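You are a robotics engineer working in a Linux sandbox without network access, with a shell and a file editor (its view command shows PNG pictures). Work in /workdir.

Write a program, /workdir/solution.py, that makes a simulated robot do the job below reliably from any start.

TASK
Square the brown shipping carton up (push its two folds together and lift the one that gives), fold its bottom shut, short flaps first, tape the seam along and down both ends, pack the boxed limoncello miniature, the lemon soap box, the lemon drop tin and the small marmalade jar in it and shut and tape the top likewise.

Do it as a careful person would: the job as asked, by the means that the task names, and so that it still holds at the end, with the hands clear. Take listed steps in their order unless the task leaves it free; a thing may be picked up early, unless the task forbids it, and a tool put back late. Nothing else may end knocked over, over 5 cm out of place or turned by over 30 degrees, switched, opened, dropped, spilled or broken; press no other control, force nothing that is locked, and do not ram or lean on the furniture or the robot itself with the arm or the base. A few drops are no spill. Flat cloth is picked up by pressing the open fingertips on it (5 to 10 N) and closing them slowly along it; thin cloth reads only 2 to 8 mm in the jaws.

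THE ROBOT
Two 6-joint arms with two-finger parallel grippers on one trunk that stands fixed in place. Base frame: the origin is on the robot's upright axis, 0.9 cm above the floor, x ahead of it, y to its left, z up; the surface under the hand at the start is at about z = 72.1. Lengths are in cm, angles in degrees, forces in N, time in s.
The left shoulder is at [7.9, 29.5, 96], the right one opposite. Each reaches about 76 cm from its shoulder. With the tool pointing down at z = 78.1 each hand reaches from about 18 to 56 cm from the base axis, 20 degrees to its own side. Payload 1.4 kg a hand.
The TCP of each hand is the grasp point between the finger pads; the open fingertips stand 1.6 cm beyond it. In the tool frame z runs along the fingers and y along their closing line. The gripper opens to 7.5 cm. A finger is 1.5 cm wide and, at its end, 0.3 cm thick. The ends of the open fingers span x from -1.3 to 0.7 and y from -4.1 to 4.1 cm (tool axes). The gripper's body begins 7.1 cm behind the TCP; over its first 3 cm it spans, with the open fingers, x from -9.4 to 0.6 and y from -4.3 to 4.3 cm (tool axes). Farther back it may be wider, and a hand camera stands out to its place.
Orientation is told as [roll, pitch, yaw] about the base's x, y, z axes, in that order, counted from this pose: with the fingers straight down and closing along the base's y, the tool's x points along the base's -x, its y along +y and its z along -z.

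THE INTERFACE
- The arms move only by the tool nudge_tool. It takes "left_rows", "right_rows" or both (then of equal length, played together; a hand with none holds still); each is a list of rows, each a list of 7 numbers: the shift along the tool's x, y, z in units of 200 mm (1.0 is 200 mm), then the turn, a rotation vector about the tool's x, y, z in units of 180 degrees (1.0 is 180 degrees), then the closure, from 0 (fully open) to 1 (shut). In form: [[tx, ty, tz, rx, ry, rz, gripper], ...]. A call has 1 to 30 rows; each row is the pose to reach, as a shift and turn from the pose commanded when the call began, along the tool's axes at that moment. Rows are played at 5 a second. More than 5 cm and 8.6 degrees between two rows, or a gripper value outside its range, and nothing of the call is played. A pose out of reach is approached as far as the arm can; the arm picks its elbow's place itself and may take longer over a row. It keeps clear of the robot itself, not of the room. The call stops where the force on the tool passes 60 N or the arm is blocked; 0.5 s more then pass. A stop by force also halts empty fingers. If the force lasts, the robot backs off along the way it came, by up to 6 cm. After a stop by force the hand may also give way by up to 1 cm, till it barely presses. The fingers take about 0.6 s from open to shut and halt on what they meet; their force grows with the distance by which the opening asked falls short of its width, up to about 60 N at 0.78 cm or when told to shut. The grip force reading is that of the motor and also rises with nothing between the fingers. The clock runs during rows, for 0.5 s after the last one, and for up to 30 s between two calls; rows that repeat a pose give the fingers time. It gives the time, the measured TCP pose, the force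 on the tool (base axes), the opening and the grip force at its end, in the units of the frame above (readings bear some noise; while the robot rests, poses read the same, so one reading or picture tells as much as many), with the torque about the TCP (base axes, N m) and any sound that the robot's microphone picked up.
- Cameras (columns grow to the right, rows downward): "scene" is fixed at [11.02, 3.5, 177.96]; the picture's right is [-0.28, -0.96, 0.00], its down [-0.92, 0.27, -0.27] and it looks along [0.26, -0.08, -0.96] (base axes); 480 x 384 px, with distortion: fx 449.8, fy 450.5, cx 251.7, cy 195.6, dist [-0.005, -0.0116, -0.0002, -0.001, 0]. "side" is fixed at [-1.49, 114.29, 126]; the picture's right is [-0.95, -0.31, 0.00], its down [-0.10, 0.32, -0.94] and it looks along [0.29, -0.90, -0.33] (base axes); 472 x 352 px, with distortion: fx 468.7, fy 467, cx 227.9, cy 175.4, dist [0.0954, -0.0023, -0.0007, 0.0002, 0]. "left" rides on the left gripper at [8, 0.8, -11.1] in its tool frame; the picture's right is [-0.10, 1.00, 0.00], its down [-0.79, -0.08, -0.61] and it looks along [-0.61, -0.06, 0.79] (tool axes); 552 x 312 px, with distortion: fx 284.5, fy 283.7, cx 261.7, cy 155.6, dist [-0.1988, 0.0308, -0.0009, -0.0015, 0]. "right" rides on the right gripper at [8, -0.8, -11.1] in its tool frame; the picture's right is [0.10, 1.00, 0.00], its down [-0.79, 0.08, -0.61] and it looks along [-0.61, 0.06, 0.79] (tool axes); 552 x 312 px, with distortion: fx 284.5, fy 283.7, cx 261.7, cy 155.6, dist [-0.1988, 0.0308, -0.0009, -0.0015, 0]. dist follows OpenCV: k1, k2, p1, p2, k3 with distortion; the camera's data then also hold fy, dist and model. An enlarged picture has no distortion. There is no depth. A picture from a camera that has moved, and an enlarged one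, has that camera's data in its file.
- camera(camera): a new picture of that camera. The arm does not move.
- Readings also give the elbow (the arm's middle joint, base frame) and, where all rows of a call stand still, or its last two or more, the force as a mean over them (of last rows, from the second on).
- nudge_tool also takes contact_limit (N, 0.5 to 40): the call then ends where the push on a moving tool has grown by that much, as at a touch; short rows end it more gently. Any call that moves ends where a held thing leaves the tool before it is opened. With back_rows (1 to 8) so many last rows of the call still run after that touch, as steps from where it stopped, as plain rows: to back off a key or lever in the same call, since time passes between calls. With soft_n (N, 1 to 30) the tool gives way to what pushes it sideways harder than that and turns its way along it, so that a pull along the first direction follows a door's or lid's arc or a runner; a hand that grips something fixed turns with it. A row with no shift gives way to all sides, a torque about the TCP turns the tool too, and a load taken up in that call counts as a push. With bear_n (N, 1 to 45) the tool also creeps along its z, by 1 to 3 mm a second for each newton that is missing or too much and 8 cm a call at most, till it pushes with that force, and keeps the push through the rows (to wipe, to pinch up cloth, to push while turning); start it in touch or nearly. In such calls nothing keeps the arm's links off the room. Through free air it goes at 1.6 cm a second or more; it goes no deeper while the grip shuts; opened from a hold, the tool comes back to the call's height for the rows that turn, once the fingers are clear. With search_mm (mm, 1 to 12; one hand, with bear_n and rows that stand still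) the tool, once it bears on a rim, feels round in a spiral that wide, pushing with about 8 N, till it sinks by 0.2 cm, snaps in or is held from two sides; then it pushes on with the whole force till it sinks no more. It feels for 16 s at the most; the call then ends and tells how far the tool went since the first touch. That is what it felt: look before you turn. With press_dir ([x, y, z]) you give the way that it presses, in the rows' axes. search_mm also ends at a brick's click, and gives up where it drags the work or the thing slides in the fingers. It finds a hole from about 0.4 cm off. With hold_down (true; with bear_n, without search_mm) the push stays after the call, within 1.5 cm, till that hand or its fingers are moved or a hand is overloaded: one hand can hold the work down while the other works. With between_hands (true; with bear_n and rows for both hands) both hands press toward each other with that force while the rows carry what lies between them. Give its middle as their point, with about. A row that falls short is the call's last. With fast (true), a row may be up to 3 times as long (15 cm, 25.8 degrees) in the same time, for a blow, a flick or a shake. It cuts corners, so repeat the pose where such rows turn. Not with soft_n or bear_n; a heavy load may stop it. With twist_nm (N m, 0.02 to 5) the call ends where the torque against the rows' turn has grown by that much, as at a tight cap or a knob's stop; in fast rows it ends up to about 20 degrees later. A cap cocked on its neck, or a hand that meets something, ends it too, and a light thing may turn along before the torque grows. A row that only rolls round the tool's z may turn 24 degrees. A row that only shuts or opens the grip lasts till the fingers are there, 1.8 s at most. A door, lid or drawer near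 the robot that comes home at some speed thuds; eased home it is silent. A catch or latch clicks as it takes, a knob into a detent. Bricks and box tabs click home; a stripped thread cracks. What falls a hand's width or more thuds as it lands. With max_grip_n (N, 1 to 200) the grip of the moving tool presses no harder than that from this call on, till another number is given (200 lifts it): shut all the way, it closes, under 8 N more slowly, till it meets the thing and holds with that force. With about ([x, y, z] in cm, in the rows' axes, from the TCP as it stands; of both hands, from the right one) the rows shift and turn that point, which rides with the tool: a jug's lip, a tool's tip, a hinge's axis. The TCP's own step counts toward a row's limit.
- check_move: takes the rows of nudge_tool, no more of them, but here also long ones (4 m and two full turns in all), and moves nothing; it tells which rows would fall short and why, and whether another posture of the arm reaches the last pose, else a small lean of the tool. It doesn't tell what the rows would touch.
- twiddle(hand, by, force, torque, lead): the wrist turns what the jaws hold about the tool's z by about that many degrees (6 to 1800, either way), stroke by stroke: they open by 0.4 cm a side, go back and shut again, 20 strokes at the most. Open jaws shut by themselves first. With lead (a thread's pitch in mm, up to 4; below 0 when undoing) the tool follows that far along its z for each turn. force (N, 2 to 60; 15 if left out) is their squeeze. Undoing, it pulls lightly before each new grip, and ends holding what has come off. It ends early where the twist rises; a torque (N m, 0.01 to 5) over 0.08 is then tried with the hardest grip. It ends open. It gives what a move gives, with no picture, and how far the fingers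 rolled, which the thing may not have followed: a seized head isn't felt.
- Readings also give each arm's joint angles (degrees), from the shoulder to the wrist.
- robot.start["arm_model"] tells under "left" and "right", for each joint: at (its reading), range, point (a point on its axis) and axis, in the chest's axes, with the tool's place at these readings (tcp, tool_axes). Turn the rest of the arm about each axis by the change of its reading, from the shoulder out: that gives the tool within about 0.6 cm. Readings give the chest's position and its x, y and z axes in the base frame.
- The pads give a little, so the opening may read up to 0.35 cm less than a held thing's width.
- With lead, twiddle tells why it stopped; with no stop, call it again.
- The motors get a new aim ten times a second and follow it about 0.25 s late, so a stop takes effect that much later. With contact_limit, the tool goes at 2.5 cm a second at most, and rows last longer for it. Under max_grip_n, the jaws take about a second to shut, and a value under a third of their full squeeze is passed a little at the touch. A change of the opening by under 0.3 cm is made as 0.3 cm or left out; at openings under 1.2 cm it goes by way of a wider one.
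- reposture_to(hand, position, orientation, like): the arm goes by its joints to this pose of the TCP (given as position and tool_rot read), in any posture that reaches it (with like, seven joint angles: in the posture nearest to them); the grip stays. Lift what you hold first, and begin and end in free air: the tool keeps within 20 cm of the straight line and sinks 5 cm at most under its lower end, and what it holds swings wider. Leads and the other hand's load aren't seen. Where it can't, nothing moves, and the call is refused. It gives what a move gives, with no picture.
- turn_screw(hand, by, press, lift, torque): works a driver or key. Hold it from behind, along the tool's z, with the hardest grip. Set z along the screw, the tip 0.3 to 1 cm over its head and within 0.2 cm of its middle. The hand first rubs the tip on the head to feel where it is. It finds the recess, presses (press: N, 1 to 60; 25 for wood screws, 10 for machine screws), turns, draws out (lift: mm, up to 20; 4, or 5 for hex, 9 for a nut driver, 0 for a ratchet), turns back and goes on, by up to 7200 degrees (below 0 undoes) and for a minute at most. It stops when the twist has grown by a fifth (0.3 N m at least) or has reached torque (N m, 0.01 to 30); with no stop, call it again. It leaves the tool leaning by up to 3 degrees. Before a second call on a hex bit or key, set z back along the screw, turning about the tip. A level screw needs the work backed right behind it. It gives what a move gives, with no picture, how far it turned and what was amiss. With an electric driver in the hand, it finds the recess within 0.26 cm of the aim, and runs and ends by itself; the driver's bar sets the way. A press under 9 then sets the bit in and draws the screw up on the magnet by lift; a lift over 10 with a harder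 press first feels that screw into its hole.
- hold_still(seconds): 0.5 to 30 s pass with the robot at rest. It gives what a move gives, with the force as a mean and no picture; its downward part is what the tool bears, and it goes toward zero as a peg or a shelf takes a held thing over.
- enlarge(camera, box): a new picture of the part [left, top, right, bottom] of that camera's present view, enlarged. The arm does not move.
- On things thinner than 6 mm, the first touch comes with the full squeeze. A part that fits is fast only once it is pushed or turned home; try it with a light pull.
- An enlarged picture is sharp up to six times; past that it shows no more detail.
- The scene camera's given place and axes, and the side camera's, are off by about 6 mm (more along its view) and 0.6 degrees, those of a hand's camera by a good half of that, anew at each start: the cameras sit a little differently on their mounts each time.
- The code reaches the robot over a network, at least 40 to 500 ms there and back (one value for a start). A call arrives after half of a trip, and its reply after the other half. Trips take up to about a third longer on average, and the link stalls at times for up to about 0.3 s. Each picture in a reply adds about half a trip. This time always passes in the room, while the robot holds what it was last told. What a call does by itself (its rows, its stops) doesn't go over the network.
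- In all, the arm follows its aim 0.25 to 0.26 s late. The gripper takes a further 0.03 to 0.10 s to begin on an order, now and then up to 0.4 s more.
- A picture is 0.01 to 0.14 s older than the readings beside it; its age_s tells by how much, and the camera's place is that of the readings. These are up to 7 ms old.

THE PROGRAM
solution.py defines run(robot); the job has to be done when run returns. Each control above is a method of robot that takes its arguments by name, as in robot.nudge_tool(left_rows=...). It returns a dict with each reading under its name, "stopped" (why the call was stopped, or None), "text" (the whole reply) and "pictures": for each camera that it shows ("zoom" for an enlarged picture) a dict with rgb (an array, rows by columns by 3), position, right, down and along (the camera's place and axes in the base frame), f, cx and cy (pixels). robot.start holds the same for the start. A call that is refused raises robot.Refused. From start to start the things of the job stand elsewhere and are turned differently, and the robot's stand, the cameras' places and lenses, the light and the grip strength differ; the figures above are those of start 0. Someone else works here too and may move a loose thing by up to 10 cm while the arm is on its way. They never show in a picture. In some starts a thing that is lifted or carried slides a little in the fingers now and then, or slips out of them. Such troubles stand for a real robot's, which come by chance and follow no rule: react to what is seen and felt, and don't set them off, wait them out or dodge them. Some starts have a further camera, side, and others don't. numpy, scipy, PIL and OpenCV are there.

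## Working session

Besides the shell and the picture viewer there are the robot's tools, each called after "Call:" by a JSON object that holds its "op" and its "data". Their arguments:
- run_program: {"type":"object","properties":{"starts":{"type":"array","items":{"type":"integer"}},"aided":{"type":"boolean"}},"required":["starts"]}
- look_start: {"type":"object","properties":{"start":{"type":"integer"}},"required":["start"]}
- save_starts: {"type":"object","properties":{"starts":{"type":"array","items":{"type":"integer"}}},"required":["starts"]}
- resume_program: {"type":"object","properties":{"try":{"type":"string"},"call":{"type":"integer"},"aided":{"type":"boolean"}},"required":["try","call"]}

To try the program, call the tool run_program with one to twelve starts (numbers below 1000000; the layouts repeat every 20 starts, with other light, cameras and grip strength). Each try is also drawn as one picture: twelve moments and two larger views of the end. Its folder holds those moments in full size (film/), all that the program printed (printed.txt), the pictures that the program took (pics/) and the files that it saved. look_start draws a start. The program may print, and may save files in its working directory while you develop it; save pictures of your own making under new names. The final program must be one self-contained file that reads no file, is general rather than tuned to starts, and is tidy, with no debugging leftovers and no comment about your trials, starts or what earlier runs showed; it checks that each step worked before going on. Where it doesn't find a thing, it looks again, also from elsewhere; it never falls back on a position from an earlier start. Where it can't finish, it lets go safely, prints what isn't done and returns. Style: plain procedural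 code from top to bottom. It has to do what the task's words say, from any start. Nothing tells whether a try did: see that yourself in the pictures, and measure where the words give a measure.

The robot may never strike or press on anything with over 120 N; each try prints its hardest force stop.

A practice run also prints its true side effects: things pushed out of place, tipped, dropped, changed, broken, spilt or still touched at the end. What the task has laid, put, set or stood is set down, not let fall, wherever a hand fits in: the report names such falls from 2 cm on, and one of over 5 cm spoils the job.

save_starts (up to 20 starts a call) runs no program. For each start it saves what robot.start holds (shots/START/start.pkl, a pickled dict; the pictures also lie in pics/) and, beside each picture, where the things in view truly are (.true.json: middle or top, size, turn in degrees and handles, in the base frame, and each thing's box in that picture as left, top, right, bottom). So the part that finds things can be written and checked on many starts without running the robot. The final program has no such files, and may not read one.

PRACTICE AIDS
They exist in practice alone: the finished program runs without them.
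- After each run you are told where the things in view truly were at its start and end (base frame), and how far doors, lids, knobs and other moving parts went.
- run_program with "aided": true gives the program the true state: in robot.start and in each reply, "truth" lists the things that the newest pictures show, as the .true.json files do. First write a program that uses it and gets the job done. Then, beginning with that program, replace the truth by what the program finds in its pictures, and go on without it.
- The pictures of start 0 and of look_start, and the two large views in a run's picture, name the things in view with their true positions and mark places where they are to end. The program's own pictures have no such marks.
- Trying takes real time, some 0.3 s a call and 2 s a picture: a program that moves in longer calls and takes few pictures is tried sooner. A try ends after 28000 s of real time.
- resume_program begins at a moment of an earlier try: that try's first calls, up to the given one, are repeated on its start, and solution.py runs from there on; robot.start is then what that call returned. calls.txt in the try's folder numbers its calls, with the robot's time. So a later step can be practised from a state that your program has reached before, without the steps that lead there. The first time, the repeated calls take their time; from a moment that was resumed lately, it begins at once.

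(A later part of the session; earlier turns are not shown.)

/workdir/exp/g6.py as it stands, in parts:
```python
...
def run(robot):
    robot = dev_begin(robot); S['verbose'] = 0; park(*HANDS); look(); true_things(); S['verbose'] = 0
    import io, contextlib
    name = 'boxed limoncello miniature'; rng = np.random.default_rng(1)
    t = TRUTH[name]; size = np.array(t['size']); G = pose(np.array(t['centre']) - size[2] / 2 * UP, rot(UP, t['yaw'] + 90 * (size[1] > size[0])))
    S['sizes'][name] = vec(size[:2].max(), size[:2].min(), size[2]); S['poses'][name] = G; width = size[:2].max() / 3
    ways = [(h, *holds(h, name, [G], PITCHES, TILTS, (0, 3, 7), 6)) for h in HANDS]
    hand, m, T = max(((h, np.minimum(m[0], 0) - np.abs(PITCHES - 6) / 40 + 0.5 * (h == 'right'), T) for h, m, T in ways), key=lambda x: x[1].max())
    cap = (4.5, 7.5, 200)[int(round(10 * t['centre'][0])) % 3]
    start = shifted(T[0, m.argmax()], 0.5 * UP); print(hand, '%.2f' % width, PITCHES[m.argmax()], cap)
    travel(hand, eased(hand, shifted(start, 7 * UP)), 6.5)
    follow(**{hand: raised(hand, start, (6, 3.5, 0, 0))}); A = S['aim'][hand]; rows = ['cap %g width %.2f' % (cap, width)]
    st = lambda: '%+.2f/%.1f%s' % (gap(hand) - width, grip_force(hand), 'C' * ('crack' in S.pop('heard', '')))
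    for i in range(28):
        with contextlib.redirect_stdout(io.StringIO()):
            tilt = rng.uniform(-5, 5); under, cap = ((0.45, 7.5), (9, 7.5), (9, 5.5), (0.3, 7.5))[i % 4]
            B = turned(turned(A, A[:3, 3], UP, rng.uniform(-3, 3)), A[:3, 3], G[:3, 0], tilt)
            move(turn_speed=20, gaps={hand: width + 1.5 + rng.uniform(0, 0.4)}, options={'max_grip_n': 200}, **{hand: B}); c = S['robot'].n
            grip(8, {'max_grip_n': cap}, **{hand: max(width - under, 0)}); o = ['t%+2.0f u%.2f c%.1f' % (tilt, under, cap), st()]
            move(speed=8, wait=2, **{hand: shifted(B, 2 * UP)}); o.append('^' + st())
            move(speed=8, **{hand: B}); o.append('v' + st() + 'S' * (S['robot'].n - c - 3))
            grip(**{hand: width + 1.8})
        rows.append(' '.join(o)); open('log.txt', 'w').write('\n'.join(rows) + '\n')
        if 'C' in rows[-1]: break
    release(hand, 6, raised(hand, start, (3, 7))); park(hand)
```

Call:
{"op": "run_program", "data": {"starts": [143,149,110,157,121], "aided": true}}

```text
start 143: the program ran to its end; ended at 43 s after 23 calls; force stops 0; side effects: order mini broken; picture: runs/119_start143/film.png
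truly, at the start (base frame, cm): brown shipping carton middle [37.4, -17.9, 73.1], turned -74.0 degrees; boxed limoncello miniature middle [49.3, 16.1, 75.5], turned -150.0 degrees; brown shipping carton inside top [33.1, -19.1, 80.7], turned -74.0 degrees; lemon soap box middle [45.3, 24.0, 75.1], turned -150.0 degrees; lemon drop tin middle [58.5, 8.6, 75.2], turned -153.0 degrees; small marmalade jar middle [50.0, 4.2, 75.7], turned -153.0 degrees; brown shipping carton back wall middle [41.5, -32.3, 74.0], turned to 178.0 degrees (shut 90.0, open 0.0); brown shipping carton back bottom flap middle [33.0, -34.7, 74.0], turned to 0.0 degrees (shut 90.0, open 0.0); brown shipping carton left wall middle [36.4, -14.5, 73.7], turned to 2.0 degrees (shut 90.0, open 0.0); brown shipping carton front bottom flap middle [28.8, -20.3, 73.1], turned to 0.0 degrees (shut 90.0, open 0.0); terracotta tile middle [41.5, 59.3, 73.3], turned -94.0 degrees; brown shipping carton back top flap middle [50.0, -29.8, 74.0], turned to 0.0 degrees (shut 90.0, open 0.0); brown shipping carton left bottom flap middle [28.2, -16.8, 73.7], turned to 0.0 degrees (shut 90.0, open 0.0); brown shipping carton front top flap middle [45.9, -15.4, 73.1], turned to 0.0 degrees (shut 90.0, open 0.0); brown shipping carton left top flap middle [44.6, -12.1, 73.7], turned to 0.0 degrees (shut 90.0, open 0.0); brown shipping carton right top flap middle [50.6, -33.3, 73.3], turned to -0.0 degrees (shut 90.0, open 0.0)
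truly, at the end (base frame, cm): brown shipping carton middle [37.4, -17.9, 73.1], turned -74.0 degrees; boxed limoncello miniature middle [49.7, 15.8, 75.5], turned -151.0 degrees; brown shipping carton inside top [33.1, -19.1, 80.7], turned -74.0 degrees; lemon soap box middle [45.3, 24.0, 75.1], turned -150.0 degrees; lemon drop tin middle [58.5, 8.6, 75.2], turned -153.0 degrees; small marmalade jar middle [50.0, 4.2, 75.7], turned -153.0 degrees
truly, parts that move: brown shipping carton back wall turns from 90 (shut) to 0 (open) degrees: 178 at the start, 178 to 178 on the way, 178 at the end; brown shipping carton back bottom flap turns from 90 (shut) to 0 (open) degrees: 0 at the start, 0 to 0 on the way, 0 at the end; brown shipping carton left wall turns from 90 (shut) to 0 (open) degrees: 2 at the start, 2 to 2 on the way, 2 at the end; brown shipping carton front bottom flap turns from 90 (shut) to 0 (open) degrees: 0 at the start, 0 to 0 on the way, 0 at the end; brown shipping carton back top flap turns from 90 (shut) to 0 (open) degrees: 0 at the start, 0 to 0 on the way, 0 at the end; brown shipping carton left bottom flap turns from 90 (shut) to 0 (open) degrees: 0 at the start, 0 to 0 on the way, 0 at the end; brown shipping carton front top flap turns from 90 (shut) to 0 (open) degrees: 0 at the start, 0 to 0 on the way, 0 at the end; brown shipping carton left top flap turns from 90 (shut) to 0 (open) degrees: 0 at the start, 0 to 0 on the way, 0 at the end
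left 3.63 6 7.5

start 149: the program ran to its end; ended at 55 s after 28 calls; force stops 0; side effects: order mini broken; picture: runs/119_start149/film.png
truly, at the start (base frame, cm): brown shipping carton middle [28.3, -11.6, 72.2], turned -11.0 degrees; boxed limoncello miniature middle [40.3, 16.9, 74.7], turned -107.0 degrees; brown shipping carton inside top [27.4, -15.9, 79.9], turned -11.0 degrees; lemon soap box middle [31.9, 20.0, 74.3], turned -107.0 degrees; lemon drop tin middle [52.3, 17.7, 74.4], turned -110.0 degrees; small marmalade jar middle [48.9, 8.5, 75.0], turned -110.0 degrees; brown shipping carton back wall middle [43.0, -14.5, 73.1], turned to 178.0 degrees (shut 90.0, open 0.0); brown shipping carton back bottom flap middle [41.3, -23.2, 73.1], turned to 0.0 degrees (shut 90.0, open 0.0); brown shipping carton back top flap middle [44.7, -5.8, 73.1], turned to 0.0 degrees (shut 90.0, open 0.0); brown shipping carton left wall middle [24.9, -10.9, 72.9], turned to 2.0 degrees (shut 90.0, open 0.0); brown shipping carton front bottom flap middle [26.6, -20.3, 72.2], turned to 0.0 degrees (shut 90.0, open 0.0); brown shipping carton front top flap middle [30.0, -2.9, 72.2], turned to 0.0 degrees (shut 90.0, open 0.0); brown shipping carton right top flap middle [48.1, -6.8, 72.5], turned to -0.0 degrees (shut 90.0, open 0.0); brown shipping carton left bottom flap middle [23.2, -19.2, 72.9], turned to 0.0 degrees (shut 90.0, open 0.0); brown shipping carton left top flap middle [26.5, -2.6, 72.9], turned to 0.0 degrees (shut 90.0, open 0.0); terracotta tile middle [38.5, 60.7, 72.5], turned -95.0 degrees
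truly, at the end (base frame, cm): brown shipping carton middle [28.3, -11.6, 72.2], turned -11.0 degrees; boxed limoncello miniature middle [40.3, 17.0, 74.7], turned -108.0 degrees; brown shipping carton inside top [27.4, -15.9, 79.9], turned -11.0 degrees; lemon soap box middle [31.9, 20.0, 74.3], turned -107.0 degrees; lemon drop tin middle [52.3, 17.7, 74.4], turned -110.0 degrees; small marmalade jar middle [48.9, 8.5, 75.0], turned -110.0 degrees
truly, parts that move: brown shipping carton back wall turns from 90 (shut) to 0 (open) degrees: 178 at the start, 178 to 178 on the way, 178 at the end; brown shipping carton back bottom flap turns from 90 (shut) to 0 (open) degrees: 0 at the start, 0 to 0 on the way, 0 at the end; brown shipping carton back top flap turns from 90 (shut) to 0 (open) degrees: 0 at the start, 0 to 0 on the way, 0 at the end; brown shipping carton left wall turns from 90 (shut) to 0 (open) degrees: 2 at the start, 2 to 2 on the way, 2 at the end; brown shipping carton front bottom flap turns from 90 (shut) to 0 (open) degrees: 0 at the start, 0 to 0 on the way, 0 at the end; brown shipping carton front top flap turns from 90 (shut) to 0 (open) degrees: 0 at the start, 0 to 0 on the way, 0 at the end; brown shipping carton right top flap turns from 90 (shut) to 0 (open) degrees: -0 at the start, -0 to -0 on the way, -0 at the end; brown shipping carton left bottom flap turns from 90 (shut) to 0 (open) degrees: 0 at the start, 0 to 0 on the way, 0 at the end
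left 3.73 6 7.5

start 110: the program ran to its end; ended at 293 s after 153 calls; force stops 0; side effects: none; picture: runs/119_start110/film.png
truly, at the start (base frame, cm): brown shipping carton middle [49.3, -6.8, 72.6], turned -31.0 degrees; boxed limoncello miniature middle [35.6, 30.7, 75.1], turned -175.0 degrees; brown shipping carton inside top [47.0, -10.6, 80.3], turned -31.0 degrees; lemon soap box middle [35.2, 39.7, 74.7], turned -175.0 degrees; lemon drop tin middle [40.8, 19.7, 74.7], turned -178.0 degrees; small marmalade jar middle [31.2, 19.3, 75.4], turned -178.0 degrees; order board middle [35.7, 28.6, 72.8], turned -178.0 degrees; brown shipping carton left bottom flap middle [41.9, -12.2, 73.2], turned to 0.0 degrees (shut 90.0, open 0.0); brown shipping carton left wall middle [46.3, -4.9, 73.2], turned to 2.0 degrees (shut 90.0, open 0.0); brown shipping carton front bottom flap middle [44.7, -14.3, 72.6], turned to 0.0 degrees (shut 90.0, open 0.0); brown shipping carton left top flap middle [50.8, 2.3, 73.2], turned to 0.0 degrees (shut 90.0, open 0.0); brown shipping carton front top flap middle [54.0, 0.8, 72.6], turned to 0.0 degrees (shut 90.0, open 0.0); brown shipping carton back bottom flap middle [57.5, -22.2, 73.5], turned to 0.0 degrees (shut 90.0, open 0.0); brown shipping carton back wall middle [62.1, -14.6, 73.5], turned to 178.0 degrees (shut 90.0, open 0.0); brown shipping carton back top flap middle [66.8, -7.0, 73.5], turned to 0.0 degrees (shut 90.0, open 0.0)
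truly, at the end (base frame, cm): brown shipping carton middle [49.3, -6.8, 72.6], turned -31.0 degrees; boxed limoncello miniature middle [39.8, 31.3, 75.1], turned -175.0 degrees; brown shipping carton inside top [47.0, -10.6, 80.3], turned -31.0 degrees; lemon soap box middle [35.2, 39.7, 74.7], turned -175.0 degrees; lemon drop tin middle [40.8, 19.7, 74.7], turned -178.0 degrees; small marmalade jar middle [31.2, 19.3, 75.4], turned -178.0 degrees
truly, parts that move: brown shipping carton left bottom flap turns from 90 (shut) to 0 (open) degrees: 0 at the start, 0 to 0 on the way, 0 at the end; brown shipping carton left wall turns from 90 (shut) to 0 (open) degrees: 2 at the start, 2 to 2 on the way, 2 at the end; brown shipping carton front bottom flap turns from 90 (shut) to 0 (open) degrees: 0 at the start, 0 to 0 on the way, 0 at the end; brown shipping carton left top flap turns from 90 (shut) to 0 (open) degrees: 0 at the start, 0 to 0 on the way, 0 at the end; brown shipping carton front top flap turns from 90 (shut) to 0 (open) degrees: 0 at the start, 0 to 0 on the way, 0 at the end; brown shipping carton back bottom flap turns from 90 (shut) to 0 (open) degrees: 0 at the start, 0 to 0 on the way, 0 at the end; brown shipping carton back wall turns from 90 (shut) to 0 (open) degrees: 178 at the start, 178 to 178 on the way, 178 at the end; brown shipping carton back top flap turns from 90 (shut) to 0 (open) degrees: 0 at the start, 0 to 0 on the way, 0 at the end
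left 3.73 6 200

start 157: the program ran to its end; ended at 283 s after 153 calls; force stops 0; side effects: none; picture: runs/119_start157/film.png
truly, at the start (base frame, cm): boxed limoncello miniature middle [29.3, 21.7, 74.9], turned -64.0 degrees; brown shipping carton inside top [33.3, -11.3, 79.9], turned 14.0 degrees; lemon soap box middle [22.0, 18.5, 74.4], turned -64.0 degrees; lemon drop tin middle [36.4, 29.9, 74.4], turned -67.0 degrees; small marmalade jar middle [40.2, 21.2, 74.9], turned -67.0 degrees; brown shipping carton left wall middle [28.8, -7.8, 72.9], turned to 2.0 degrees (shut 90.0, open 0.0); brown shipping carton left top flap middle [26.7, 0.4, 72.9], turned to 0.0 degrees (shut 90.0, open 0.0); brown shipping carton left bottom flap middle [30.9, -16.1, 72.9], turned to 0.0 degrees (shut 90.0, open 0.0); brown shipping carton front top flap middle [30.0, 1.6, 72.3], turned to 0.0 degrees (shut 90.0, open 0.0); brown shipping carton front bottom flap middle [34.4, -15.6, 72.3], turned to 0.0 degrees (shut 90.0, open 0.0); brown shipping carton back wall middle [46.8, -3.3, 73.2], turned to 178.0 degrees (shut 90.0, open 0.0); brown shipping carton back top flap middle [44.6, 5.3, 73.2], turned to 0.0 degrees (shut 90.0, open 0.0); brown shipping carton back bottom flap middle [49.0, -11.9, 73.2], turned to 0.0 degrees (shut 90.0, open 0.0); brown shipping carton right top flap middle [48.1, 5.8, 72.5], turned to -0.0 degrees (shut 90.0, open 0.0); order board middle [31.0, 22.4, 72.5], turned -67.0 degrees; carton leaflet middle [75.0, -14.5, 85.3], turned -80.0 degrees
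truly, at the end (base frame, cm): boxed limoncello miniature middle [29.8, 19.5, 74.9], turned -62.0 degrees; brown shipping carton inside top [33.3, -11.3, 79.9], turned 14.0 degrees; lemon soap box middle [22.0, 18.5, 74.4], turned -64.0 degrees; lemon drop tin middle [36.4, 29.9, 74.4], turned -67.0 degrees; small marmalade jar middle [40.2, 21.2, 74.9], turned -67.0 degrees
truly, parts that move: brown shipping carton left wall turns from 90 (shut) to 0 (open) degrees: 2 at the start, 2 to 2 on the way, 2 at the end; brown shipping carton left top flap turns from 90 (shut) to 0 (open) degrees: 0 at the start, 0 to 0 on the way, 0 at the end; brown shipping carton left bottom flap turns from 90 (shut) to 0 (open) degrees: 0 at the start, 0 to 0 on the way, 0 at the end; brown shipping carton front top flap turns from 90 (shut) to 0 (open) degrees: 0 at the start, 0 to 0 on the way, 0 at the end; brown shipping carton front bottom flap turns from 90 (shut) to 0 (open) degrees: 0 at the start, 0 to 0 on the way, 0 at the end; brown shipping carton back wall turns from 90 (shut) to 0 (open) degrees: 178 at the start, 178 to 178 on the way, 178 at the end; brown shipping carton back top flap turns from 90 (shut) to 0 (open) degrees: 0 at the start, 0 to 0 on the way, 0 at the end; brown shipping carton back bottom flap turns from 90 (shut) to 0 (open) degrees: 0 at the start, 0 to 0 on the way, 0 at the end
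left 4.03 6 200

start 121: the program ran to its end; ended at 266 s after 153 calls; force stops 0; side effects: none; picture: runs/119_start121/film.png
truly, at the start (base frame, cm): brown shipping carton middle [41.6, -38.1, 73.7], turned -108.0 degrees; boxed limoncello miniature middle [50.9, -1.6, 76.3], turned 24.0 degrees; brown shipping carton inside top [37.3, -36.7, 81.4], turned -108.0 degrees; lemon soap box middle [54.2, -10.1, 75.9], turned 24.0 degrees; lemon drop tin middle [42.3, 7.2, 75.9], turned 21.0 degrees; small marmalade jar middle [51.4, 10.7, 76.3], turned 21.0 degrees; brown shipping carton left bottom flap middle [34.6, -32.1, 74.3], turned to 0.0 degrees (shut 90.0, open 0.0); brown shipping carton front bottom flap middle [33.1, -35.3, 73.7], turned to 0.0 degrees (shut 90.0, open 0.0); brown shipping carton left wall middle [42.7, -34.7, 74.3], turned to 2.0 degrees (shut 90.0, open 0.0); brown shipping carton back bottom flap middle [28.5, -49.5, 74.6], turned to 0.0 degrees (shut 90.0, open 0.0); terracotta tile middle [55.4, 40.3, 73.9], turned -101.0 degrees; brown shipping carton back wall middle [36.9, -52.3, 74.6], turned to 178.0 degrees (shut 90.0, open 0.0); brown shipping carton right bottom flap middle [27.8, -53.0, 73.9], turned to -0.0 degrees (shut 90.0, open 0.0); brown shipping carton left top flap middle [50.8, -37.4, 74.3], turned to 0.0 degrees (shut 90.0, open 0.0); brown shipping carton front top flap middle [50.0, -40.8, 73.7], turned to 0.0 degrees (shut 90.0, open 0.0); brown shipping carton right wall middle [35.8, -55.7, 73.9], turned to 2.0 degrees (shut 90.0, open 0.0)
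truly, at the end (base frame, cm): brown shipping carton middle [41.6, -38.1, 73.7], turned -108.0 degrees; boxed limoncello miniature middle [48.3, -3.3, 76.3], turned 23.0 degrees; brown shipping carton inside top [37.3, -36.7, 81.4], turned -108.0 degrees; lemon soap box middle [54.2, -10.1, 75.9], turned 24.0 degrees; lemon drop tin middle [42.3, 7.2, 75.9], turned 21.0 degrees; small marmalade jar middle [51.4, 10.7, 76.3], turned 21.0 degrees; brown shipping carton back bottom flap middle [28.5, -49.5, 74.6], turned to 0.0 degrees (shut 90.0, open 0.0)
truly, parts that move: brown shipping carton left bottom flap turns from 90 (shut) to 0 (open) degrees: 0 at the start, 0 to 0 on the way, 0 at the end; brown shipping carton front bottom flap turns from 90 (shut) to 0 (open) degrees: 0 at the start, 0 to 0 on the way, 0 at the end; brown shipping carton left wall turns from 90 (shut) to 0 (open) degrees: 2 at the start, 2 to 2 on the way, 2 at the end; brown shipping carton back bottom flap turns from 90 (shut) to 0 (open) degrees: 0 at the start, 0 to 0 on the way, 0 at the end; brown shipping carton back wall turns from 90 (shut) to 0 (open) degrees: 178 at the start, 178 to 178 on the way, 178 at the end; brown shipping carton right bottom flap turns from 90 (shut) to 0 (open) degrees: -0 at the start, -0 to -0 on the way, -0 at the end; brown shipping carton left top flap turns from 90 (shut) to 0 (open) degrees: 0 at the start, 0 to 0 on the way, 0 at the end; brown shipping carton front top flap turns from 90 (shut) to 0 (open) degrees: 0 at the start, 0 to 0 on the way, 0 at the end
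right 4.07 -12 200
```

```bash
cd /workdir; for s in 143 149 110 157 121; do echo "== $s"; cat runs/119_start$s/log.txt; done; cat runs/119_start143/calls.txt | cut -c1-200 | tail -14
```

```text
== 143
cap 7.5 width 3.63
t+0 u0.45 c7.5 -0.20/5.2 ^-0.20/4.8 v-0.20/5.4
t+4 u9.00 c7.5 -0.31/6.9C ^-0.55/3.3 v-0.53/5.7
== 149
cap 7.5 width 3.73
t+0 u0.45 c7.5 -0.06/10.3 ^-0.12/6.4 v-0.12/7.0
t+4 u9.00 c7.5 -0.01/4.9 ^-0.12/5.9 v-0.12/5.6
t+3 u9.00 c5.5 -0.58/5.4C ^-0.58/5.8 v-0.56/6.0
== 110
cap 200 width 3.73
t+0 u0.45 c7.5 -0.10/10.1 ^-0.10/9.6 v-0.10/9.4
t+4 u9.00 c7.5 +0.02/6.9 ^-0.13/8.0 v-0.13/9.0
t+3 u9.00 c5.5 -0.05/3.8 ^-0.12/5.4 v-0.12/5.9
t-5 u0.30 c7.5 +0.01/6.2 ^-0.13/7.5 v-0.13/7.3
t-2 u0.45 c7.5 -0.03/4.6 ^-0.15/8.4 v-0.15/8.3
t-0 u9.00 c7.5 -0.13/11.1 ^-0.13/10.9 v-0.13/10.9
t-3 u9.00 c5.5 -0.02/5.4 ^-0.10/4.4 v-0.10/4.7
t-2 u0.30 c7.5 -0.06/8.2 ^-0.09/7.3 v-0.09/6.6
t+5 u0.45 c7.5 -0.10/11.1 ^-0.10/10.9 v-0.10/10.7
t-2 u9.00 c7.5 -0.10/8.9 ^-0.10/9.8 v-0.10/9.0
t+0 u9.00 c5.5 -0.12/7.0 ^-0.15/5.6 v-0.15/5.7
t+3 u0.30 c7.5 -0.17/10.2 ^-0.17/10.4 v-0.17/10.4
t-5 u0.45 c7.5 +0.04/5.4 ^-0.20/8.3 v-0.20/10.0
t-4 u9.00 c7.5 -0.01/4.3 ^-0.19/5.4 v-0.17/6.6
t+1 u9.00 c5.5 -0.20/6.9 ^-0.19/5.3 v-0.17/5.0
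t+0 u0.30 c7.5 -0.17/9.5 ^-0.22/8.0 v-0.20/8.1
t-4 u0.45 c7.5 -0.10/9.7 ^-0.19/5.1 v-0.19/5.4
t+3 u9.00 c7.5 -0.16/7.5 ^-0.20/6.1 v-0.19/6.0
t-3 u9.00 c5.5 -0.12/6.0 ^-0.17/3.0 v-0.15/4.0
t+4 u0.30 c7.5 -0.17/7.9 ^-0.22/6.3 v-0.22/6.6
t-2 u0.45 c7.5 -0.15/10.4 ^-0.22/7.8 v-0.22/7.6
t+2 u9.00 c7.5 -0.22/7.6 ^-0.22/7.8 v-0.22/8.3
t-3 u9.00 c5.5 -0.12/6.3 ^-0.19/2.4 v-0.16/4.2
t+5 u0.30 c7.5 -0.10/10.5 ^-0.22/4.5 v-0.22/5.0
t+4 u0.45 c7.5 -0.17/8.5 ^-0.22/7.2 v-0.22/7.2
t-5 u9.00 c7.5 -0.01/5.5 ^-0.23/9.8 v-0.24/8.8
t+3 u9.00 c5.5 -0.20/5.8 ^-0.23/5.3 v-0.22/5.6
t-3 u0.30 c7.5 -0.17/10.3 ^-0.24/6.3 v-0.24/6.3
== 157
cap 200 width 4.03
t+0 u0.45 c7.5 -0.03/9.9 ^-0.03/10.0 v-0.03/10.5
t+4 u9.00 c7.5 +0.05/8.7 ^+0.03/6.7 v+0.03/6.3
t+3 u9.00 c5.5 +0.07/7.4 ^+0.03/6.6 v+0.03/6.1
t-5 u0.30 c7.5 -0.03/7.3 ^-0.03/7.1 v-0.03/6.5
t-2 u0.45 c7.5 -0.10/11.3 ^-0.10/10.8 v-0.10/11.1
t-0 u9.00 c7.5 -0.05/7.0 ^-0.05/6.8 v-0.05/7.3
t-3 u9.00 c5.5 -0.08/6.8 ^-0.08/6.9 v-0.08/6.1
t-2 u0.30 c7.5 -0.10/11.7 ^-0.10/11.4 v-0.10/11.5
t+5 u0.45 c7.5 +0.03/5.6 ^+0.03/4.8 v+0.03/5.0
t-2 u9.00 c7.5 -0.05/6.8 ^-0.05/6.7 v-0.05/7.1
t+0 u9.00 c5.5 -0.05/7.1 ^-0.05/7.0 v-0.05/6.6
t+3 u0.30 c7.5 +0.05/5.2 ^-0.03/6.5 v-0.03/6.3
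t-5 u0.45 c7.5 -0.03/4.9 ^-0.03/4.9 v-0.03/4.7
t-4 u9.00 c7.5 -0.08/11.7 ^-0.08/11.6 v-0.08/11.0
t+1 u9.00 c5.5 -0.01/3.5 ^-0.01/3.5 v-0.01/3.6
t+0 u0.30 c7.5 -0.03/5.1 ^-0.03/5.3 v-0.03/5.1
t-4 u0.45 c7.5 -0.03/5.0 ^-0.08/6.2 v-0.08/6.7
t+3 u9.00 c7.5 -0.03/6.4 ^-0.03/7.1 v-0.03/6.4
t-3 u9.00 c5.5 -0.04/4.3 ^-0.04/3.9 v-0.04/3.5
t+4 u0.30 c7.5 +0.07/7.3 ^+0.07/7.2 v+0.07/8.1
t-2 u0.45 c7.5 -0.03/6.0 ^-0.03/5.8 v-0.03/6.2
t+2 u9.00 c7.5 +0.05/10.8 ^+0.05/9.9 v+0.05/10.3
t-3 u9.00 c5.5 -0.07/6.5 ^-0.07/6.5 v-0.07/6.8
t+5 u0.30 c7.5 +0.08/6.1 ^-0.00/7.4 v-0.00/7.0
t+4 u0.45 c7.5 +0.05/8.4 ^+0.03/6.5 v+0.03/6.0
t-5 u9.00 c7.5 -0.05/6.8 ^-0.05/7.2 v-0.05/6.4
t+3 u9.00 c5.5 +0.04/4.5 ^+0.03/4.1 v+0.01/3.1
t-3 u0.30 c7.5 -0.10/10.0 ^-0.10/10.3 v-0.10/10.1
== 121
cap 200 width 4.07
t+0 u0.45 c7.5 -0.11/10.0 ^-0.11/9.9 v-0.11/9.1
t+4 u9.00 c7.5 -0.11/10.5 ^-0.11/11.5 v-0.11/10.9
t+3 u9.00 c5.5 -0.09/7.0 ^-0.09/6.7 v-0.09/6.7
t-5 u0.30 c7.5 -0.09/6.5 ^-0.09/6.4 v-0.09/6.9
t-2 u0.45 c7.5 -0.09/6.4 ^-0.09/6.1 v-0.09/5.9
t-0 u9.00 c7.5 -0.09/6.6 ^-0.09/6.2 v-0.09/6.8
t-3 u9.00 c5.5 -0.01/4.1 ^-0.09/5.1 v-0.09/5.3
t-2 u0.30 c7.5 -0.11/10.6 ^-0.11/10.2 v-0.11/10.4
t+5 u0.45 c7.5 -0.11/10.2 ^-0.11/10.2 v-0.11/10.1
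t-2 u9.00 c7.5 -0.09/6.5 ^-0.09/7.0 v-0.09/6.8
t+0 u9.00 c5.5 -0.09/5.8 ^-0.09/5.6 v-0.09/5.1
t+3 u0.30 c7.5 -0.11/9.7 ^-0.11/10.0 v-0.11/9.4
t-5 u0.45 c7.5 -0.09/6.8 ^-0.09/6.1 v-0.09/6.7
t-4 u9.00 c7.5 -0.09/6.4 ^-0.09/6.5 v-0.09/6.3
t+1 u9.00 c5.5 -0.09/6.9 ^-0.09/6.8 v-0.09/6.8
t+0 u0.30 c7.5 -0.11/10.7 ^-0.11/10.5 v-0.11/10.6
t-4 u0.45 c7.5 -0.09/8.9 ^-0.09/8.7 v-0.09/7.8
t+3 u9.00 c7.5 -0.09/6.5 ^-0.09/6.0 v-0.09/6.1
t-3 u9.00 c5.5 -0.09/6.1 ^-0.09/6.3 v-0.09/6.1
t+4 u0.30 c7.5 -0.11/9.6 ^-0.11/9.8 v-0.11/9.6
t-2 u0.45 c7.5 -0.09/6.5 ^-0.09/6.7 v-0.09/6.6
t+2 u9.00 c7.5 -0.11/10.2 ^-0.11/10.4 v-0.11/10.2
t-3 u9.00 c5.5 -0.03/3.7 ^-0.07/4.6 v-0.07/4.7
t+5 u0.30 c7.5 -0.11/9.2 ^-0.11/8.9 v-0.11/9.7
t+4 u0.45 c7.5 -0.11/10.2 ^-0.11/10.9 v-0.11/11.0
t-5 u9.00 c7.5 -0.09/6.8 ^-0.09/6.5 v-0.09/6.9
t+3 u9.00 c5.5 -0.09/6.4 ^-0.09/5.8 v-0.09/5.7
t-3 u0.30 c7.5 -0.09/8.1 ^-0.09/7.7 v-0.09/7.7
10 19.2 s nudge_tool
11 20.7 s nudge_tool
12 21.8 s nudge_tool
13 23.2 s nudge_tool
14 24.4 s nudge_tool
15 27.9 s nudge_tool
16 30.0 s nudge_tool
17 31.1 s nudge_tool
18 33.0 s nudge_tool
19 33.9 s nudge_tool
20 36.2 s nudge_tool
21 37.9 s nudge_tool
22 39.0 s nudge_tool
23 43.4 s nudge_tool
```

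```bash
cd /workdir; sed -e 's/((0.45, 7.5), (9, 7.5), (9, 5.5), (0.3, 7.5))\[i % 4\]/rng.uniform(0.24, 0.34), 7.8/' -e 's/range(28)/range(20)/' exp/g6.py > exp/g7.py; python3 tools/build.py exp/g7.py
```

```text
(no output)
```

Call:
{"op": "run_program", "data": {"starts": [143,149,138,115], "aided": true}}

```text
start 143: the program ran to its end; ended at 88 s after 49 calls; force stops 0; side effects: order mini broken; picture: runs/120_start143/film.png
truly, at the start (base frame, cm): brown shipping carton middle [37.4, -17.9, 73.1], turned -74.0 degrees; boxed limoncello miniature middle [49.3, 16.1, 75.5], turned -150.0 degrees; brown shipping carton inside top [33.1, -19.1, 80.7], turned -74.0 degrees; lemon soap box middle [45.3, 24.0, 75.1], turned -150.0 degrees; lemon drop tin middle [58.5, 8.6, 75.2], turned -153.0 degrees; small marmalade jar middle [50.0, 4.2, 75.7], turned -153.0 degrees; brown shipping carton back wall middle [41.5, -32.3, 74.0], turned to 178.0 degrees (shut 90.0, open 0.0); brown shipping carton back bottom flap middle [33.0, -34.7, 74.0], turned to 0.0 degrees (shut 90.0, open 0.0); brown shipping carton left wall middle [36.4, -14.5, 73.7], turned to 2.0 degrees (shut 90.0, open 0.0); brown shipping carton front bottom flap middle [28.8, -20.3, 73.1], turned to 0.0 degrees (shut 90.0, open 0.0); terracotta tile middle [41.5, 59.3, 73.3], turned -94.0 degrees; brown shipping carton back top flap middle [50.0, -29.8, 74.0], turned to 0.0 degrees (shut 90.0, open 0.0); brown shipping carton left bottom flap middle [28.2, -16.8, 73.7], turned to 0.0 degrees (shut 90.0, open 0.0); brown shipping carton front top flap middle [45.9, -15.4, 73.1], turned to 0.0 degrees (shut 90.0, open 0.0); brown shipping carton left top flap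 middle [44.6, -12.1, 73.7], turned to 0.0 degrees (shut 90.0, open 0.0); brown shipping carton right top flap middle [50.6, -33.3, 73.3], turned to -0.0 degrees (shut 90.0, open 0.0)
truly, at the end (base frame, cm): brown shipping carton middle [37.4, -17.9, 73.1], turned -74.0 degrees; boxed limoncello miniature middle [50.1, 16.2, 75.5], turned -150.0 degrees; brown shipping carton inside top [33.1, -19.1, 80.7], turned -74.0 degrees; lemon soap box middle [45.3, 24.0, 75.1], turned -150.0 degrees; lemon drop tin middle [58.5, 8.6, 75.2], turned -153.0 degrees; small marmalade jar middle [50.0, 4.2, 75.7], turned -153.0 degrees
truly, parts that move: brown shipping carton back wall turns from 90 (shut) to 0 (open) degrees: 178 at the start, 178 to 178 on the way, 178 at the end; brown shipping carton back bottom flap turns from 90 (shut) to 0 (open) degrees: 0 at the start, 0 to 0 on the way, 0 at the end; brown shipping carton left wall turns from 90 (shut) to 0 (open) degrees: 2 at the start, 2 to 2 on the way, 2 at the end; brown shipping carton front bottom flap turns from 90 (shut) to 0 (open) degrees: 0 at the start, 0 to 0 on the way, 0 at the end; brown shipping carton back top flap turns from 90 (shut) to 0 (open) degrees: 0 at the start, 0 to 0 on the way, 0 at the end; brown shipping carton left bottom flap turns from 90 (shut) to 0 (open) degrees: 0 at the start, 0 to 0 on the way, 0 at the end; brown shipping carton front top flap turns from 90 (shut) to 0 (open) degrees: 0 at the start, 0 to 0 on the way, 0 at the end; brown shipping carton left top flap turns from 90 (shut) to 0 (open) degrees: 0 at the start, 0 to 0 on the way, 0 at the end
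left 3.63 6 7.5

start 149: the program ran to its end; ended at 220 s after 114 calls; force stops 0; side effects: none; picture: runs/120_start149/film.png
truly, at the start (base frame, cm): brown shipping carton middle [28.3, -11.6, 72.2], turned -11.0 degrees; boxed limoncello miniature middle [40.3, 16.9, 74.7], turned -107.0 degrees; brown shipping carton inside top [27.4, -15.9, 79.9], turned -11.0 degrees; lemon soap box middle [31.9, 20.0, 74.3], turned -107.0 degrees; lemon drop tin middle [52.3, 17.7, 74.4], turned -110.0 degrees; small marmalade jar middle [48.9, 8.5, 75.0], turned -110.0 degrees; brown shipping carton back wall middle [43.0, -14.5, 73.1], turned to 178.0 degrees (shut 90.0, open 0.0); brown shipping carton back bottom flap middle [41.3, -23.2, 73.1], turned to 0.0 degrees (shut 90.0, open 0.0); brown shipping carton back top flap middle [44.7, -5.8, 73.1], turned to 0.0 degrees (shut 90.0, open 0.0); brown shipping carton left wall middle [24.9, -10.9, 72.9], turned to 2.0 degrees (shut 90.0, open 0.0); brown shipping carton front bottom flap middle [26.6, -20.3, 72.2], turned to 0.0 degrees (shut 90.0, open 0.0); brown shipping carton front top flap middle [30.0, -2.9, 72.2], turned to 0.0 degrees (shut 90.0, open 0.0); brown shipping carton right top flap middle [48.1, -6.8, 72.5], turned to -0.0 degrees (shut 90.0, open 0.0); brown shipping carton left bottom flap middle [23.2, -19.2, 72.9], turned to 0.0 degrees (shut 90.0, open 0.0); brown shipping carton left top flap middle [26.5, -2.6, 72.9], turned to 0.0 degrees (shut 90.0, open 0.0); terracotta tile middle [38.5, 60.7, 72.5], turned -95.0 degrees
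truly, at the end (base frame, cm): brown shipping carton middle [28.3, -11.6, 72.2], turned -11.0 degrees; boxed limoncello miniature middle [40.4, 17.4, 74.7], turned -107.0 degrees; brown shipping carton inside top [27.4, -15.9, 79.9], turned -11.0 degrees; lemon soap box middle [31.9, 20.0, 74.3], turned -107.0 degrees; lemon drop tin middle [52.3, 17.7, 74.4], turned -110.0 degrees; small marmalade jar middle [48.9, 8.5, 75.0], turned -110.0 degrees
truly, parts that move: brown shipping carton back wall turns from 90 (shut) to 0 (open) degrees: 178 at the start, 178 to 178 on the way, 178 at the end; brown shipping carton back bottom flap turns from 90 (shut) to 0 (open) degrees: 0 at the start, 0 to 0 on the way, 0 at the end; brown shipping carton back top flap turns from 90 (shut) to 0 (open) degrees: 0 at the start, 0 to 0 on the way, 0 at the end; brown shipping carton left wall turns from 90 (shut) to 0 (open) degrees: 2 at the start, 2 to 2 on the way, 2 at the end; brown shipping carton front bottom flap turns from 90 (shut) to 0 (open) degrees: 0 at the start, 0 to 0 on the way, 0 at the end; brown shipping carton front top flap turns from 90 (shut) to 0 (open) degrees: 0 at the start, 0 to 0 on the way, 0 at the end; brown shipping carton right top flap turns from 90 (shut) to 0 (open) degrees: -0 at the start, -0 to -0 on the way, -0 at the end; brown shipping carton left bottom flap turns from 90 (shut) to 0 (open) degrees: 0 at the start, 0 to 0 on the way, 0 at the end
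left 3.73 6 7.5

start 138: the program ran to its end; ended at 220 s after 113 calls; force stops 0; side effects: none; picture: runs/120_start138/film.png
truly, at the start (base frame, cm): brown shipping carton middle [29.6, -19.8, 72.7], turned -86.0 degrees; boxed limoncello miniature middle [35.6, 14.2, 75.1], turned -130.0 degrees; brown shipping carton inside top [25.1, -20.2, 80.3], turned -86.0 degrees; lemon soap box middle [29.4, 20.0, 74.7], turned -130.0 degrees; lemon drop tin middle [46.3, 10.1, 74.8], turned -133.0 degrees; small marmalade jar middle [40.4, 3.8, 75.4], turned -133.0 degrees; brown shipping carton back top flap middle [39.5, -34.2, 73.6], turned to 0.0 degrees (shut 90.0, open 0.0); order board middle [37.1, 12.8, 72.9], turned -133.0 degrees; brown shipping carton back wall middle [30.6, -34.8, 73.6], turned to 178.0 degrees (shut 90.0, open 0.0); brown shipping carton front top flap middle [38.4, -19.2, 72.7], turned to 0.0 degrees (shut 90.0, open 0.0); brown shipping carton left top flap middle [37.8, -15.7, 73.3], turned to 0.0 degrees (shut 90.0, open 0.0); brown shipping carton left wall middle [29.3, -16.3, 73.3], turned to 2.0 degrees (shut 90.0, open 0.0); brown shipping carton back bottom flap middle [21.8, -35.4, 73.6], turned to 0.0 degrees (shut 90.0, open 0.0); brown shipping carton front bottom flap middle [20.7, -20.5, 72.7], turned to 0.0 degrees (shut 90.0, open 0.0); brown shipping carton left bottom flap middle [20.9, -16.9, 73.3], turned to 0.0 degrees (shut 90.0, open 0.0); carton leaflet middle [66.7, -24.6, 85.8], turned -91.0 degrees
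truly, at the end (base frame, cm): brown shipping carton middle [29.6, -19.8, 72.7], turned -86.0 degrees; boxed limoncello miniature middle [34.9, 13.7, 75.1], turned -130.0 degrees; brown shipping carton inside top [25.1, -20.2, 80.3], turned -86.0 degrees; lemon soap box middle [29.4, 20.0, 74.7], turned -130.0 degrees; lemon drop tin middle [46.3, 10.1, 74.8], turned -133.0 degrees; small marmalade jar middle [40.4, 3.8, 75.4], turned -133.0 degrees
truly, parts that move: brown shipping carton back top flap turns from 90 (shut) to 0 (open) degrees: 0 at the start, 0 to 0 on the way, 0 at the end; brown shipping carton back wall turns from 90 (shut) to 0 (open) degrees: 178 at the start, 178 to 178 on the way, 178 at the end; brown shipping carton front top flap turns from 90 (shut) to 0 (open) degrees: 0 at the start, 0 to 0 on the way, 0 at the end; brown shipping carton left top flap turns from 90 (shut) to 0 (open) degrees: 0 at the start, 0 to 0 on the way, 0 at the end; brown shipping carton left wall turns from 90 (shut) to 0 (open) degrees: 2 at the start, 2 to 2 on the way, 2 at the end; brown shipping carton back bottom flap turns from 90 (shut) to 0 (open) degrees: 0 at the start, 0 to 0 on the way, 0 at the end; brown shipping carton front bottom flap turns from 90 (shut) to 0 (open) degrees: 0 at the start, 0 to 0 on the way, 0 at the end; brown shipping carton left bottom flap turns from 90 (shut) to 0 (open) degrees: 0 at the start, 0 to 0 on the way, 0 at the end
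right 3.57 -12 200

start 115: the program ran to its end; ended at 194 s after 94 calls; force stops 0; side effects: order mini broken; picture: runs/120_start115/film.png
truly, at the start (base frame, cm): brown shipping carton middle [49.6, -11.7, 72.2], turned -96.0 degrees; boxed limoncello miniature middle [62.2, 21.3, 74.7], turned 172.0 degrees; brown shipping carton inside top [45.1, -11.2, 79.9], turned -96.0 degrees; lemon soap box middle [63.9, 29.9, 74.3], turned 172.0 degrees; lemon drop tin middle [64.5, 9.8, 74.2], turned 169.0 degrees; small marmalade jar middle [55.7, 11.5, 74.8], turned 169.0 degrees; brown shipping carton front bottom flap middle [40.7, -10.8, 72.2], turned to 0.0 degrees (shut 90.0, open 0.0); brown shipping carton left bottom flap middle [41.5, -7.3, 72.8], turned to 0.0 degrees (shut 90.0, open 0.0); brown shipping carton back bottom flap middle [39.2, -25.7, 73.1], turned to 0.0 degrees (shut 90.0, open 0.0); brown shipping carton right bottom flap middle [39.2, -29.2, 72.4], turned to -0.0 degrees (shut 90.0, open 0.0); brown shipping carton left wall middle [49.9, -8.2, 72.8], turned to 2.0 degrees (shut 90.0, open 0.0); brown shipping carton back wall middle [48.0, -26.6, 73.1], turned to 178.0 degrees (shut 90.0, open 0.0); brown shipping carton left top flap middle [58.4, -9.1, 72.8], turned to 0.0 degrees (shut 90.0, open 0.0); brown shipping carton front top flap middle [58.4, -12.6, 72.2], turned to 0.0 degrees (shut 90.0, open 0.0); brown shipping carton back top flap middle [56.9, -27.5, 73.1], turned to 0.0 degrees (shut 90.0, open 0.0); order board middle [61.8, 19.3, 72.4], turned 169.0 degrees
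truly, at the end (base frame, cm): brown shipping carton middle [49.6, -11.7, 72.2], turned -96.0 degrees; boxed limoncello miniature middle [57.0, 22.5, 74.7], turned 172.0 degrees; brown shipping carton inside top [45.1, -11.2, 79.9], turned -96.0 degrees; lemon soap box middle [63.9, 29.9, 74.3], turned 172.0 degrees; lemon drop tin middle [64.5, 9.8, 74.2], turned 169.0 degrees; small marmalade jar middle [55.7, 11.5, 74.8], turned 169.0 degrees
truly, parts that move: brown shipping carton front bottom flap turns from 90 (shut) to 0 (open) degrees: 0 at the start, 0 to 0 on the way, 0 at the end; brown shipping carton left bottom flap turns from 90 (shut) to 0 (open) degrees: 0 at the start, 0 to 0 on the way, 0 at the end; brown shipping carton back bottom flap turns from 90 (shut) to 0 (open) degrees: 0 at the start, 0 to 0 on the way, 0 at the end; brown shipping carton right bottom flap turns from 90 (shut) to 0 (open) degrees: -0 at the start, -0 to -0 on the way, -0 at the end; brown shipping carton left wall turns from 90 (shut) to 0 (open) degrees: 2 at the start, 2 to 2 on the way, 2 at the end; brown shipping carton back wall turns from 90 (shut) to 0 (open) degrees: 178 at the start, 178 to 178 on the way, 178 at the end; brown shipping carton left top flap turns from 90 (shut) to 0 (open) degrees: 0 at the start, 0 to 0 on the way, 0 at the end; brown shipping carton front top flap turns from 90 (shut) to 0 (open) degrees: 0 at the start, 0 to 0 on the way, 0 at the end
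left 3.97 -24 7.5
```

```bash
cd /workdir; for s in 143 149 138 115; do echo "== $s"; cat runs/120_start$s/log.txt | sed 's/ c7.8//'; done
```

```text
== 143
cap 7.5 width 3.63
t+0 u0.34 -0.20/5.3 ^-0.20/6.2 v-0.20/5.0
t-2 u0.28 -0.25/6.1 ^-0.25/6.0 v-0.25/5.6
t+0 u0.24 -0.28/3.3 ^-0.28/3.8 v-0.28/3.6
t-2 u0.32 -0.31/5.6 ^-0.31/5.6 v-0.31/5.4
t-4 u0.28 -0.28/6.2 ^-0.28/6.3 v-0.28/5.9
t+3 u0.27 -0.09/0.1 ^-0.09/0.1 v-0.09/0.1
t+5 u0.31 -0.42/7.1C ^-0.42/7.7 v-0.42/7.2S
== 149
cap 7.5 width 3.73
t+0 u0.34 -0.10/9.2 ^-0.10/9.0 v-0.10/9.5
t-2 u0.28 +0.05/8.2 ^-0.16/10.4 v-0.16/10.1
t+0 u0.24 -0.14/10.3 ^-0.14/9.9 v-0.14/10.6
t-2 u0.32 -0.20/5.8 ^-0.27/2.8 v-0.24/3.7
t-4 u0.28 -0.20/8.1 ^-0.22/7.1 v-0.22/6.7
t+3 u0.27 -0.12/0.1 ^-0.12/0.1 v-0.12/0.5
t+5 u0.31 -0.27/8.2 ^-0.27/8.0 v-0.27/7.7
t-3 u0.34 -0.18/7.5 ^-0.22/6.7 v-0.20/7.0
t+1 u0.32 -0.29/6.5 ^-0.29/6.9 v-0.29/6.8
t-5 u0.29 -0.18/6.9 ^-0.27/3.0 v-0.24/3.9
t+1 u0.33 -0.27/3.9 ^-0.27/3.6 v-0.27/4.6
t+3 u0.29 -0.27/5.1 ^-0.27/5.0 v-0.27/5.4
t-4 u0.32 -0.20/5.8 ^-0.27/3.0 v-0.24/3.8
t-3 u0.32 -0.24/9.3 ^-0.24/9.3 v-0.22/9.0
t+4 u0.33 -0.29/5.2 ^-0.29/5.8 v-0.29/6.4
t-2 u0.24 -0.20/8.5 ^-0.22/7.7 v-0.22/7.3S
t+3 u0.27 -0.27/7.0 ^-0.29/5.8 v-0.29/6.2
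t+3 u0.34 -0.27/6.2 ^-0.29/5.1 v-0.29/5.3
t+4 u0.28 -0.31/10.5 ^-0.31/10.0 v-0.31/10.5
t+2 u0.33 -0.29/7.4 ^-0.29/6.2 v-0.29/6.4
== 138
cap 200 width 3.57
t+0 u0.34 +0.06/6.6 ^+0.06/6.0 v+0.06/6.7
t-2 u0.28 -0.10/10.7 ^-0.10/11.2 v-0.10/10.8
t+0 u0.24 -0.07/10.9 ^-0.07/10.4 v-0.07/10.8
t-2 u0.32 -0.01/9.5 ^-0.01/10.0 v-0.01/8.8
t-4 u0.28 +0.06/9.0 ^+0.06/8.8 v+0.03/9.2
t+3 u0.27 +0.06/5.3 ^+0.03/5.1 v+0.06/5.2
t+5 u0.31 +0.15/5.3 ^+0.15/5.3 v+0.15/5.5
t-3 u0.34 -0.04/11.0 ^-0.04/11.0 v-0.04/10.3
t+1 u0.32 -0.01/7.1 ^-0.01/7.6 v-0.01/7.2
t-5 u0.29 +0.03/7.4 ^+0.03/7.6 v+0.03/7.7
t+1 u0.33 +0.03/5.0 ^+0.03/5.5 v+0.03/5.6
t+3 u0.29 +0.09/7.9 ^+0.09/7.8 v+0.09/7.4
t-4 u0.32 -0.01/5.2 ^-0.01/5.5 v-0.01/5.4
t-3 u0.32 +0.03/10.9 ^+0.03/11.0 v+0.03/10.1
t+4 u0.33 +0.15/6.8 ^+0.12/4.9 v+0.09/4.1
t-2 u0.24 -0.07/10.5 ^-0.07/11.4 v-0.07/10.7
t+3 u0.27 +0.09/7.4 ^+0.09/7.8 v+0.09/7.6
t+3 u0.34 +0.09/9.4 ^+0.09/9.2 v+0.09/10.0
t+4 u0.28 +0.09/10.9 ^+0.09/10.4 v+0.09/11.4
t+2 u0.33 +0.03/7.2 ^+0.03/7.0 v+0.03/7.2
== 115
cap 7.5 width 3.97
t+0 u0.34 -0.09/9.8 ^-0.11/9.0 v-0.11/8.4
t-2 u0.28 -0.01/5.4 ^-0.03/5.3 v-0.06/6.3
t+0 u0.24 -0.12/10.4 ^-0.13/11.1 v-0.13/10.2
t-2 u0.32 -0.09/10.4 ^-0.12/7.8 v-0.12/7.4
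t-4 u0.28 -0.02/5.6 ^-0.11/6.5 v-0.11/6.4
t+3 u0.27 -0.14/11.6 ^-0.14/11.8 v-0.14/11.9
t+5 u0.31 -0.08/5.8 ^-0.12/3.5 v-0.12/4.0
t-3 u0.34 -0.03/5.2 ^-0.14/6.1 v-0.14/6.1
t+1 u0.32 -0.15/10.6 ^-0.17/10.7 v-0.17/10.9
t-5 u0.29 -0.13/8.9 ^-0.15/6.8 v-0.15/7.7
t+1 u0.33 -0.12/9.8 ^-0.15/7.5 v-0.15/7.2
t+3 u0.29 -0.11/10.4 ^-0.15/8.5 v-0.15/8.2
t-4 u0.32 -0.13/7.8 ^-0.15/6.9 v-0.15/7.0
t-3 u0.32 -0.13/8.1 ^-0.15/7.0 v-0.15/7.3
t+4 u0.33 +0.01/6.5 ^-0.14/6.0 v-0.14/5.8
t-2 u0.24 -0.02/6.0 ^-0.27/0.2C v-0.27/0.0S
```

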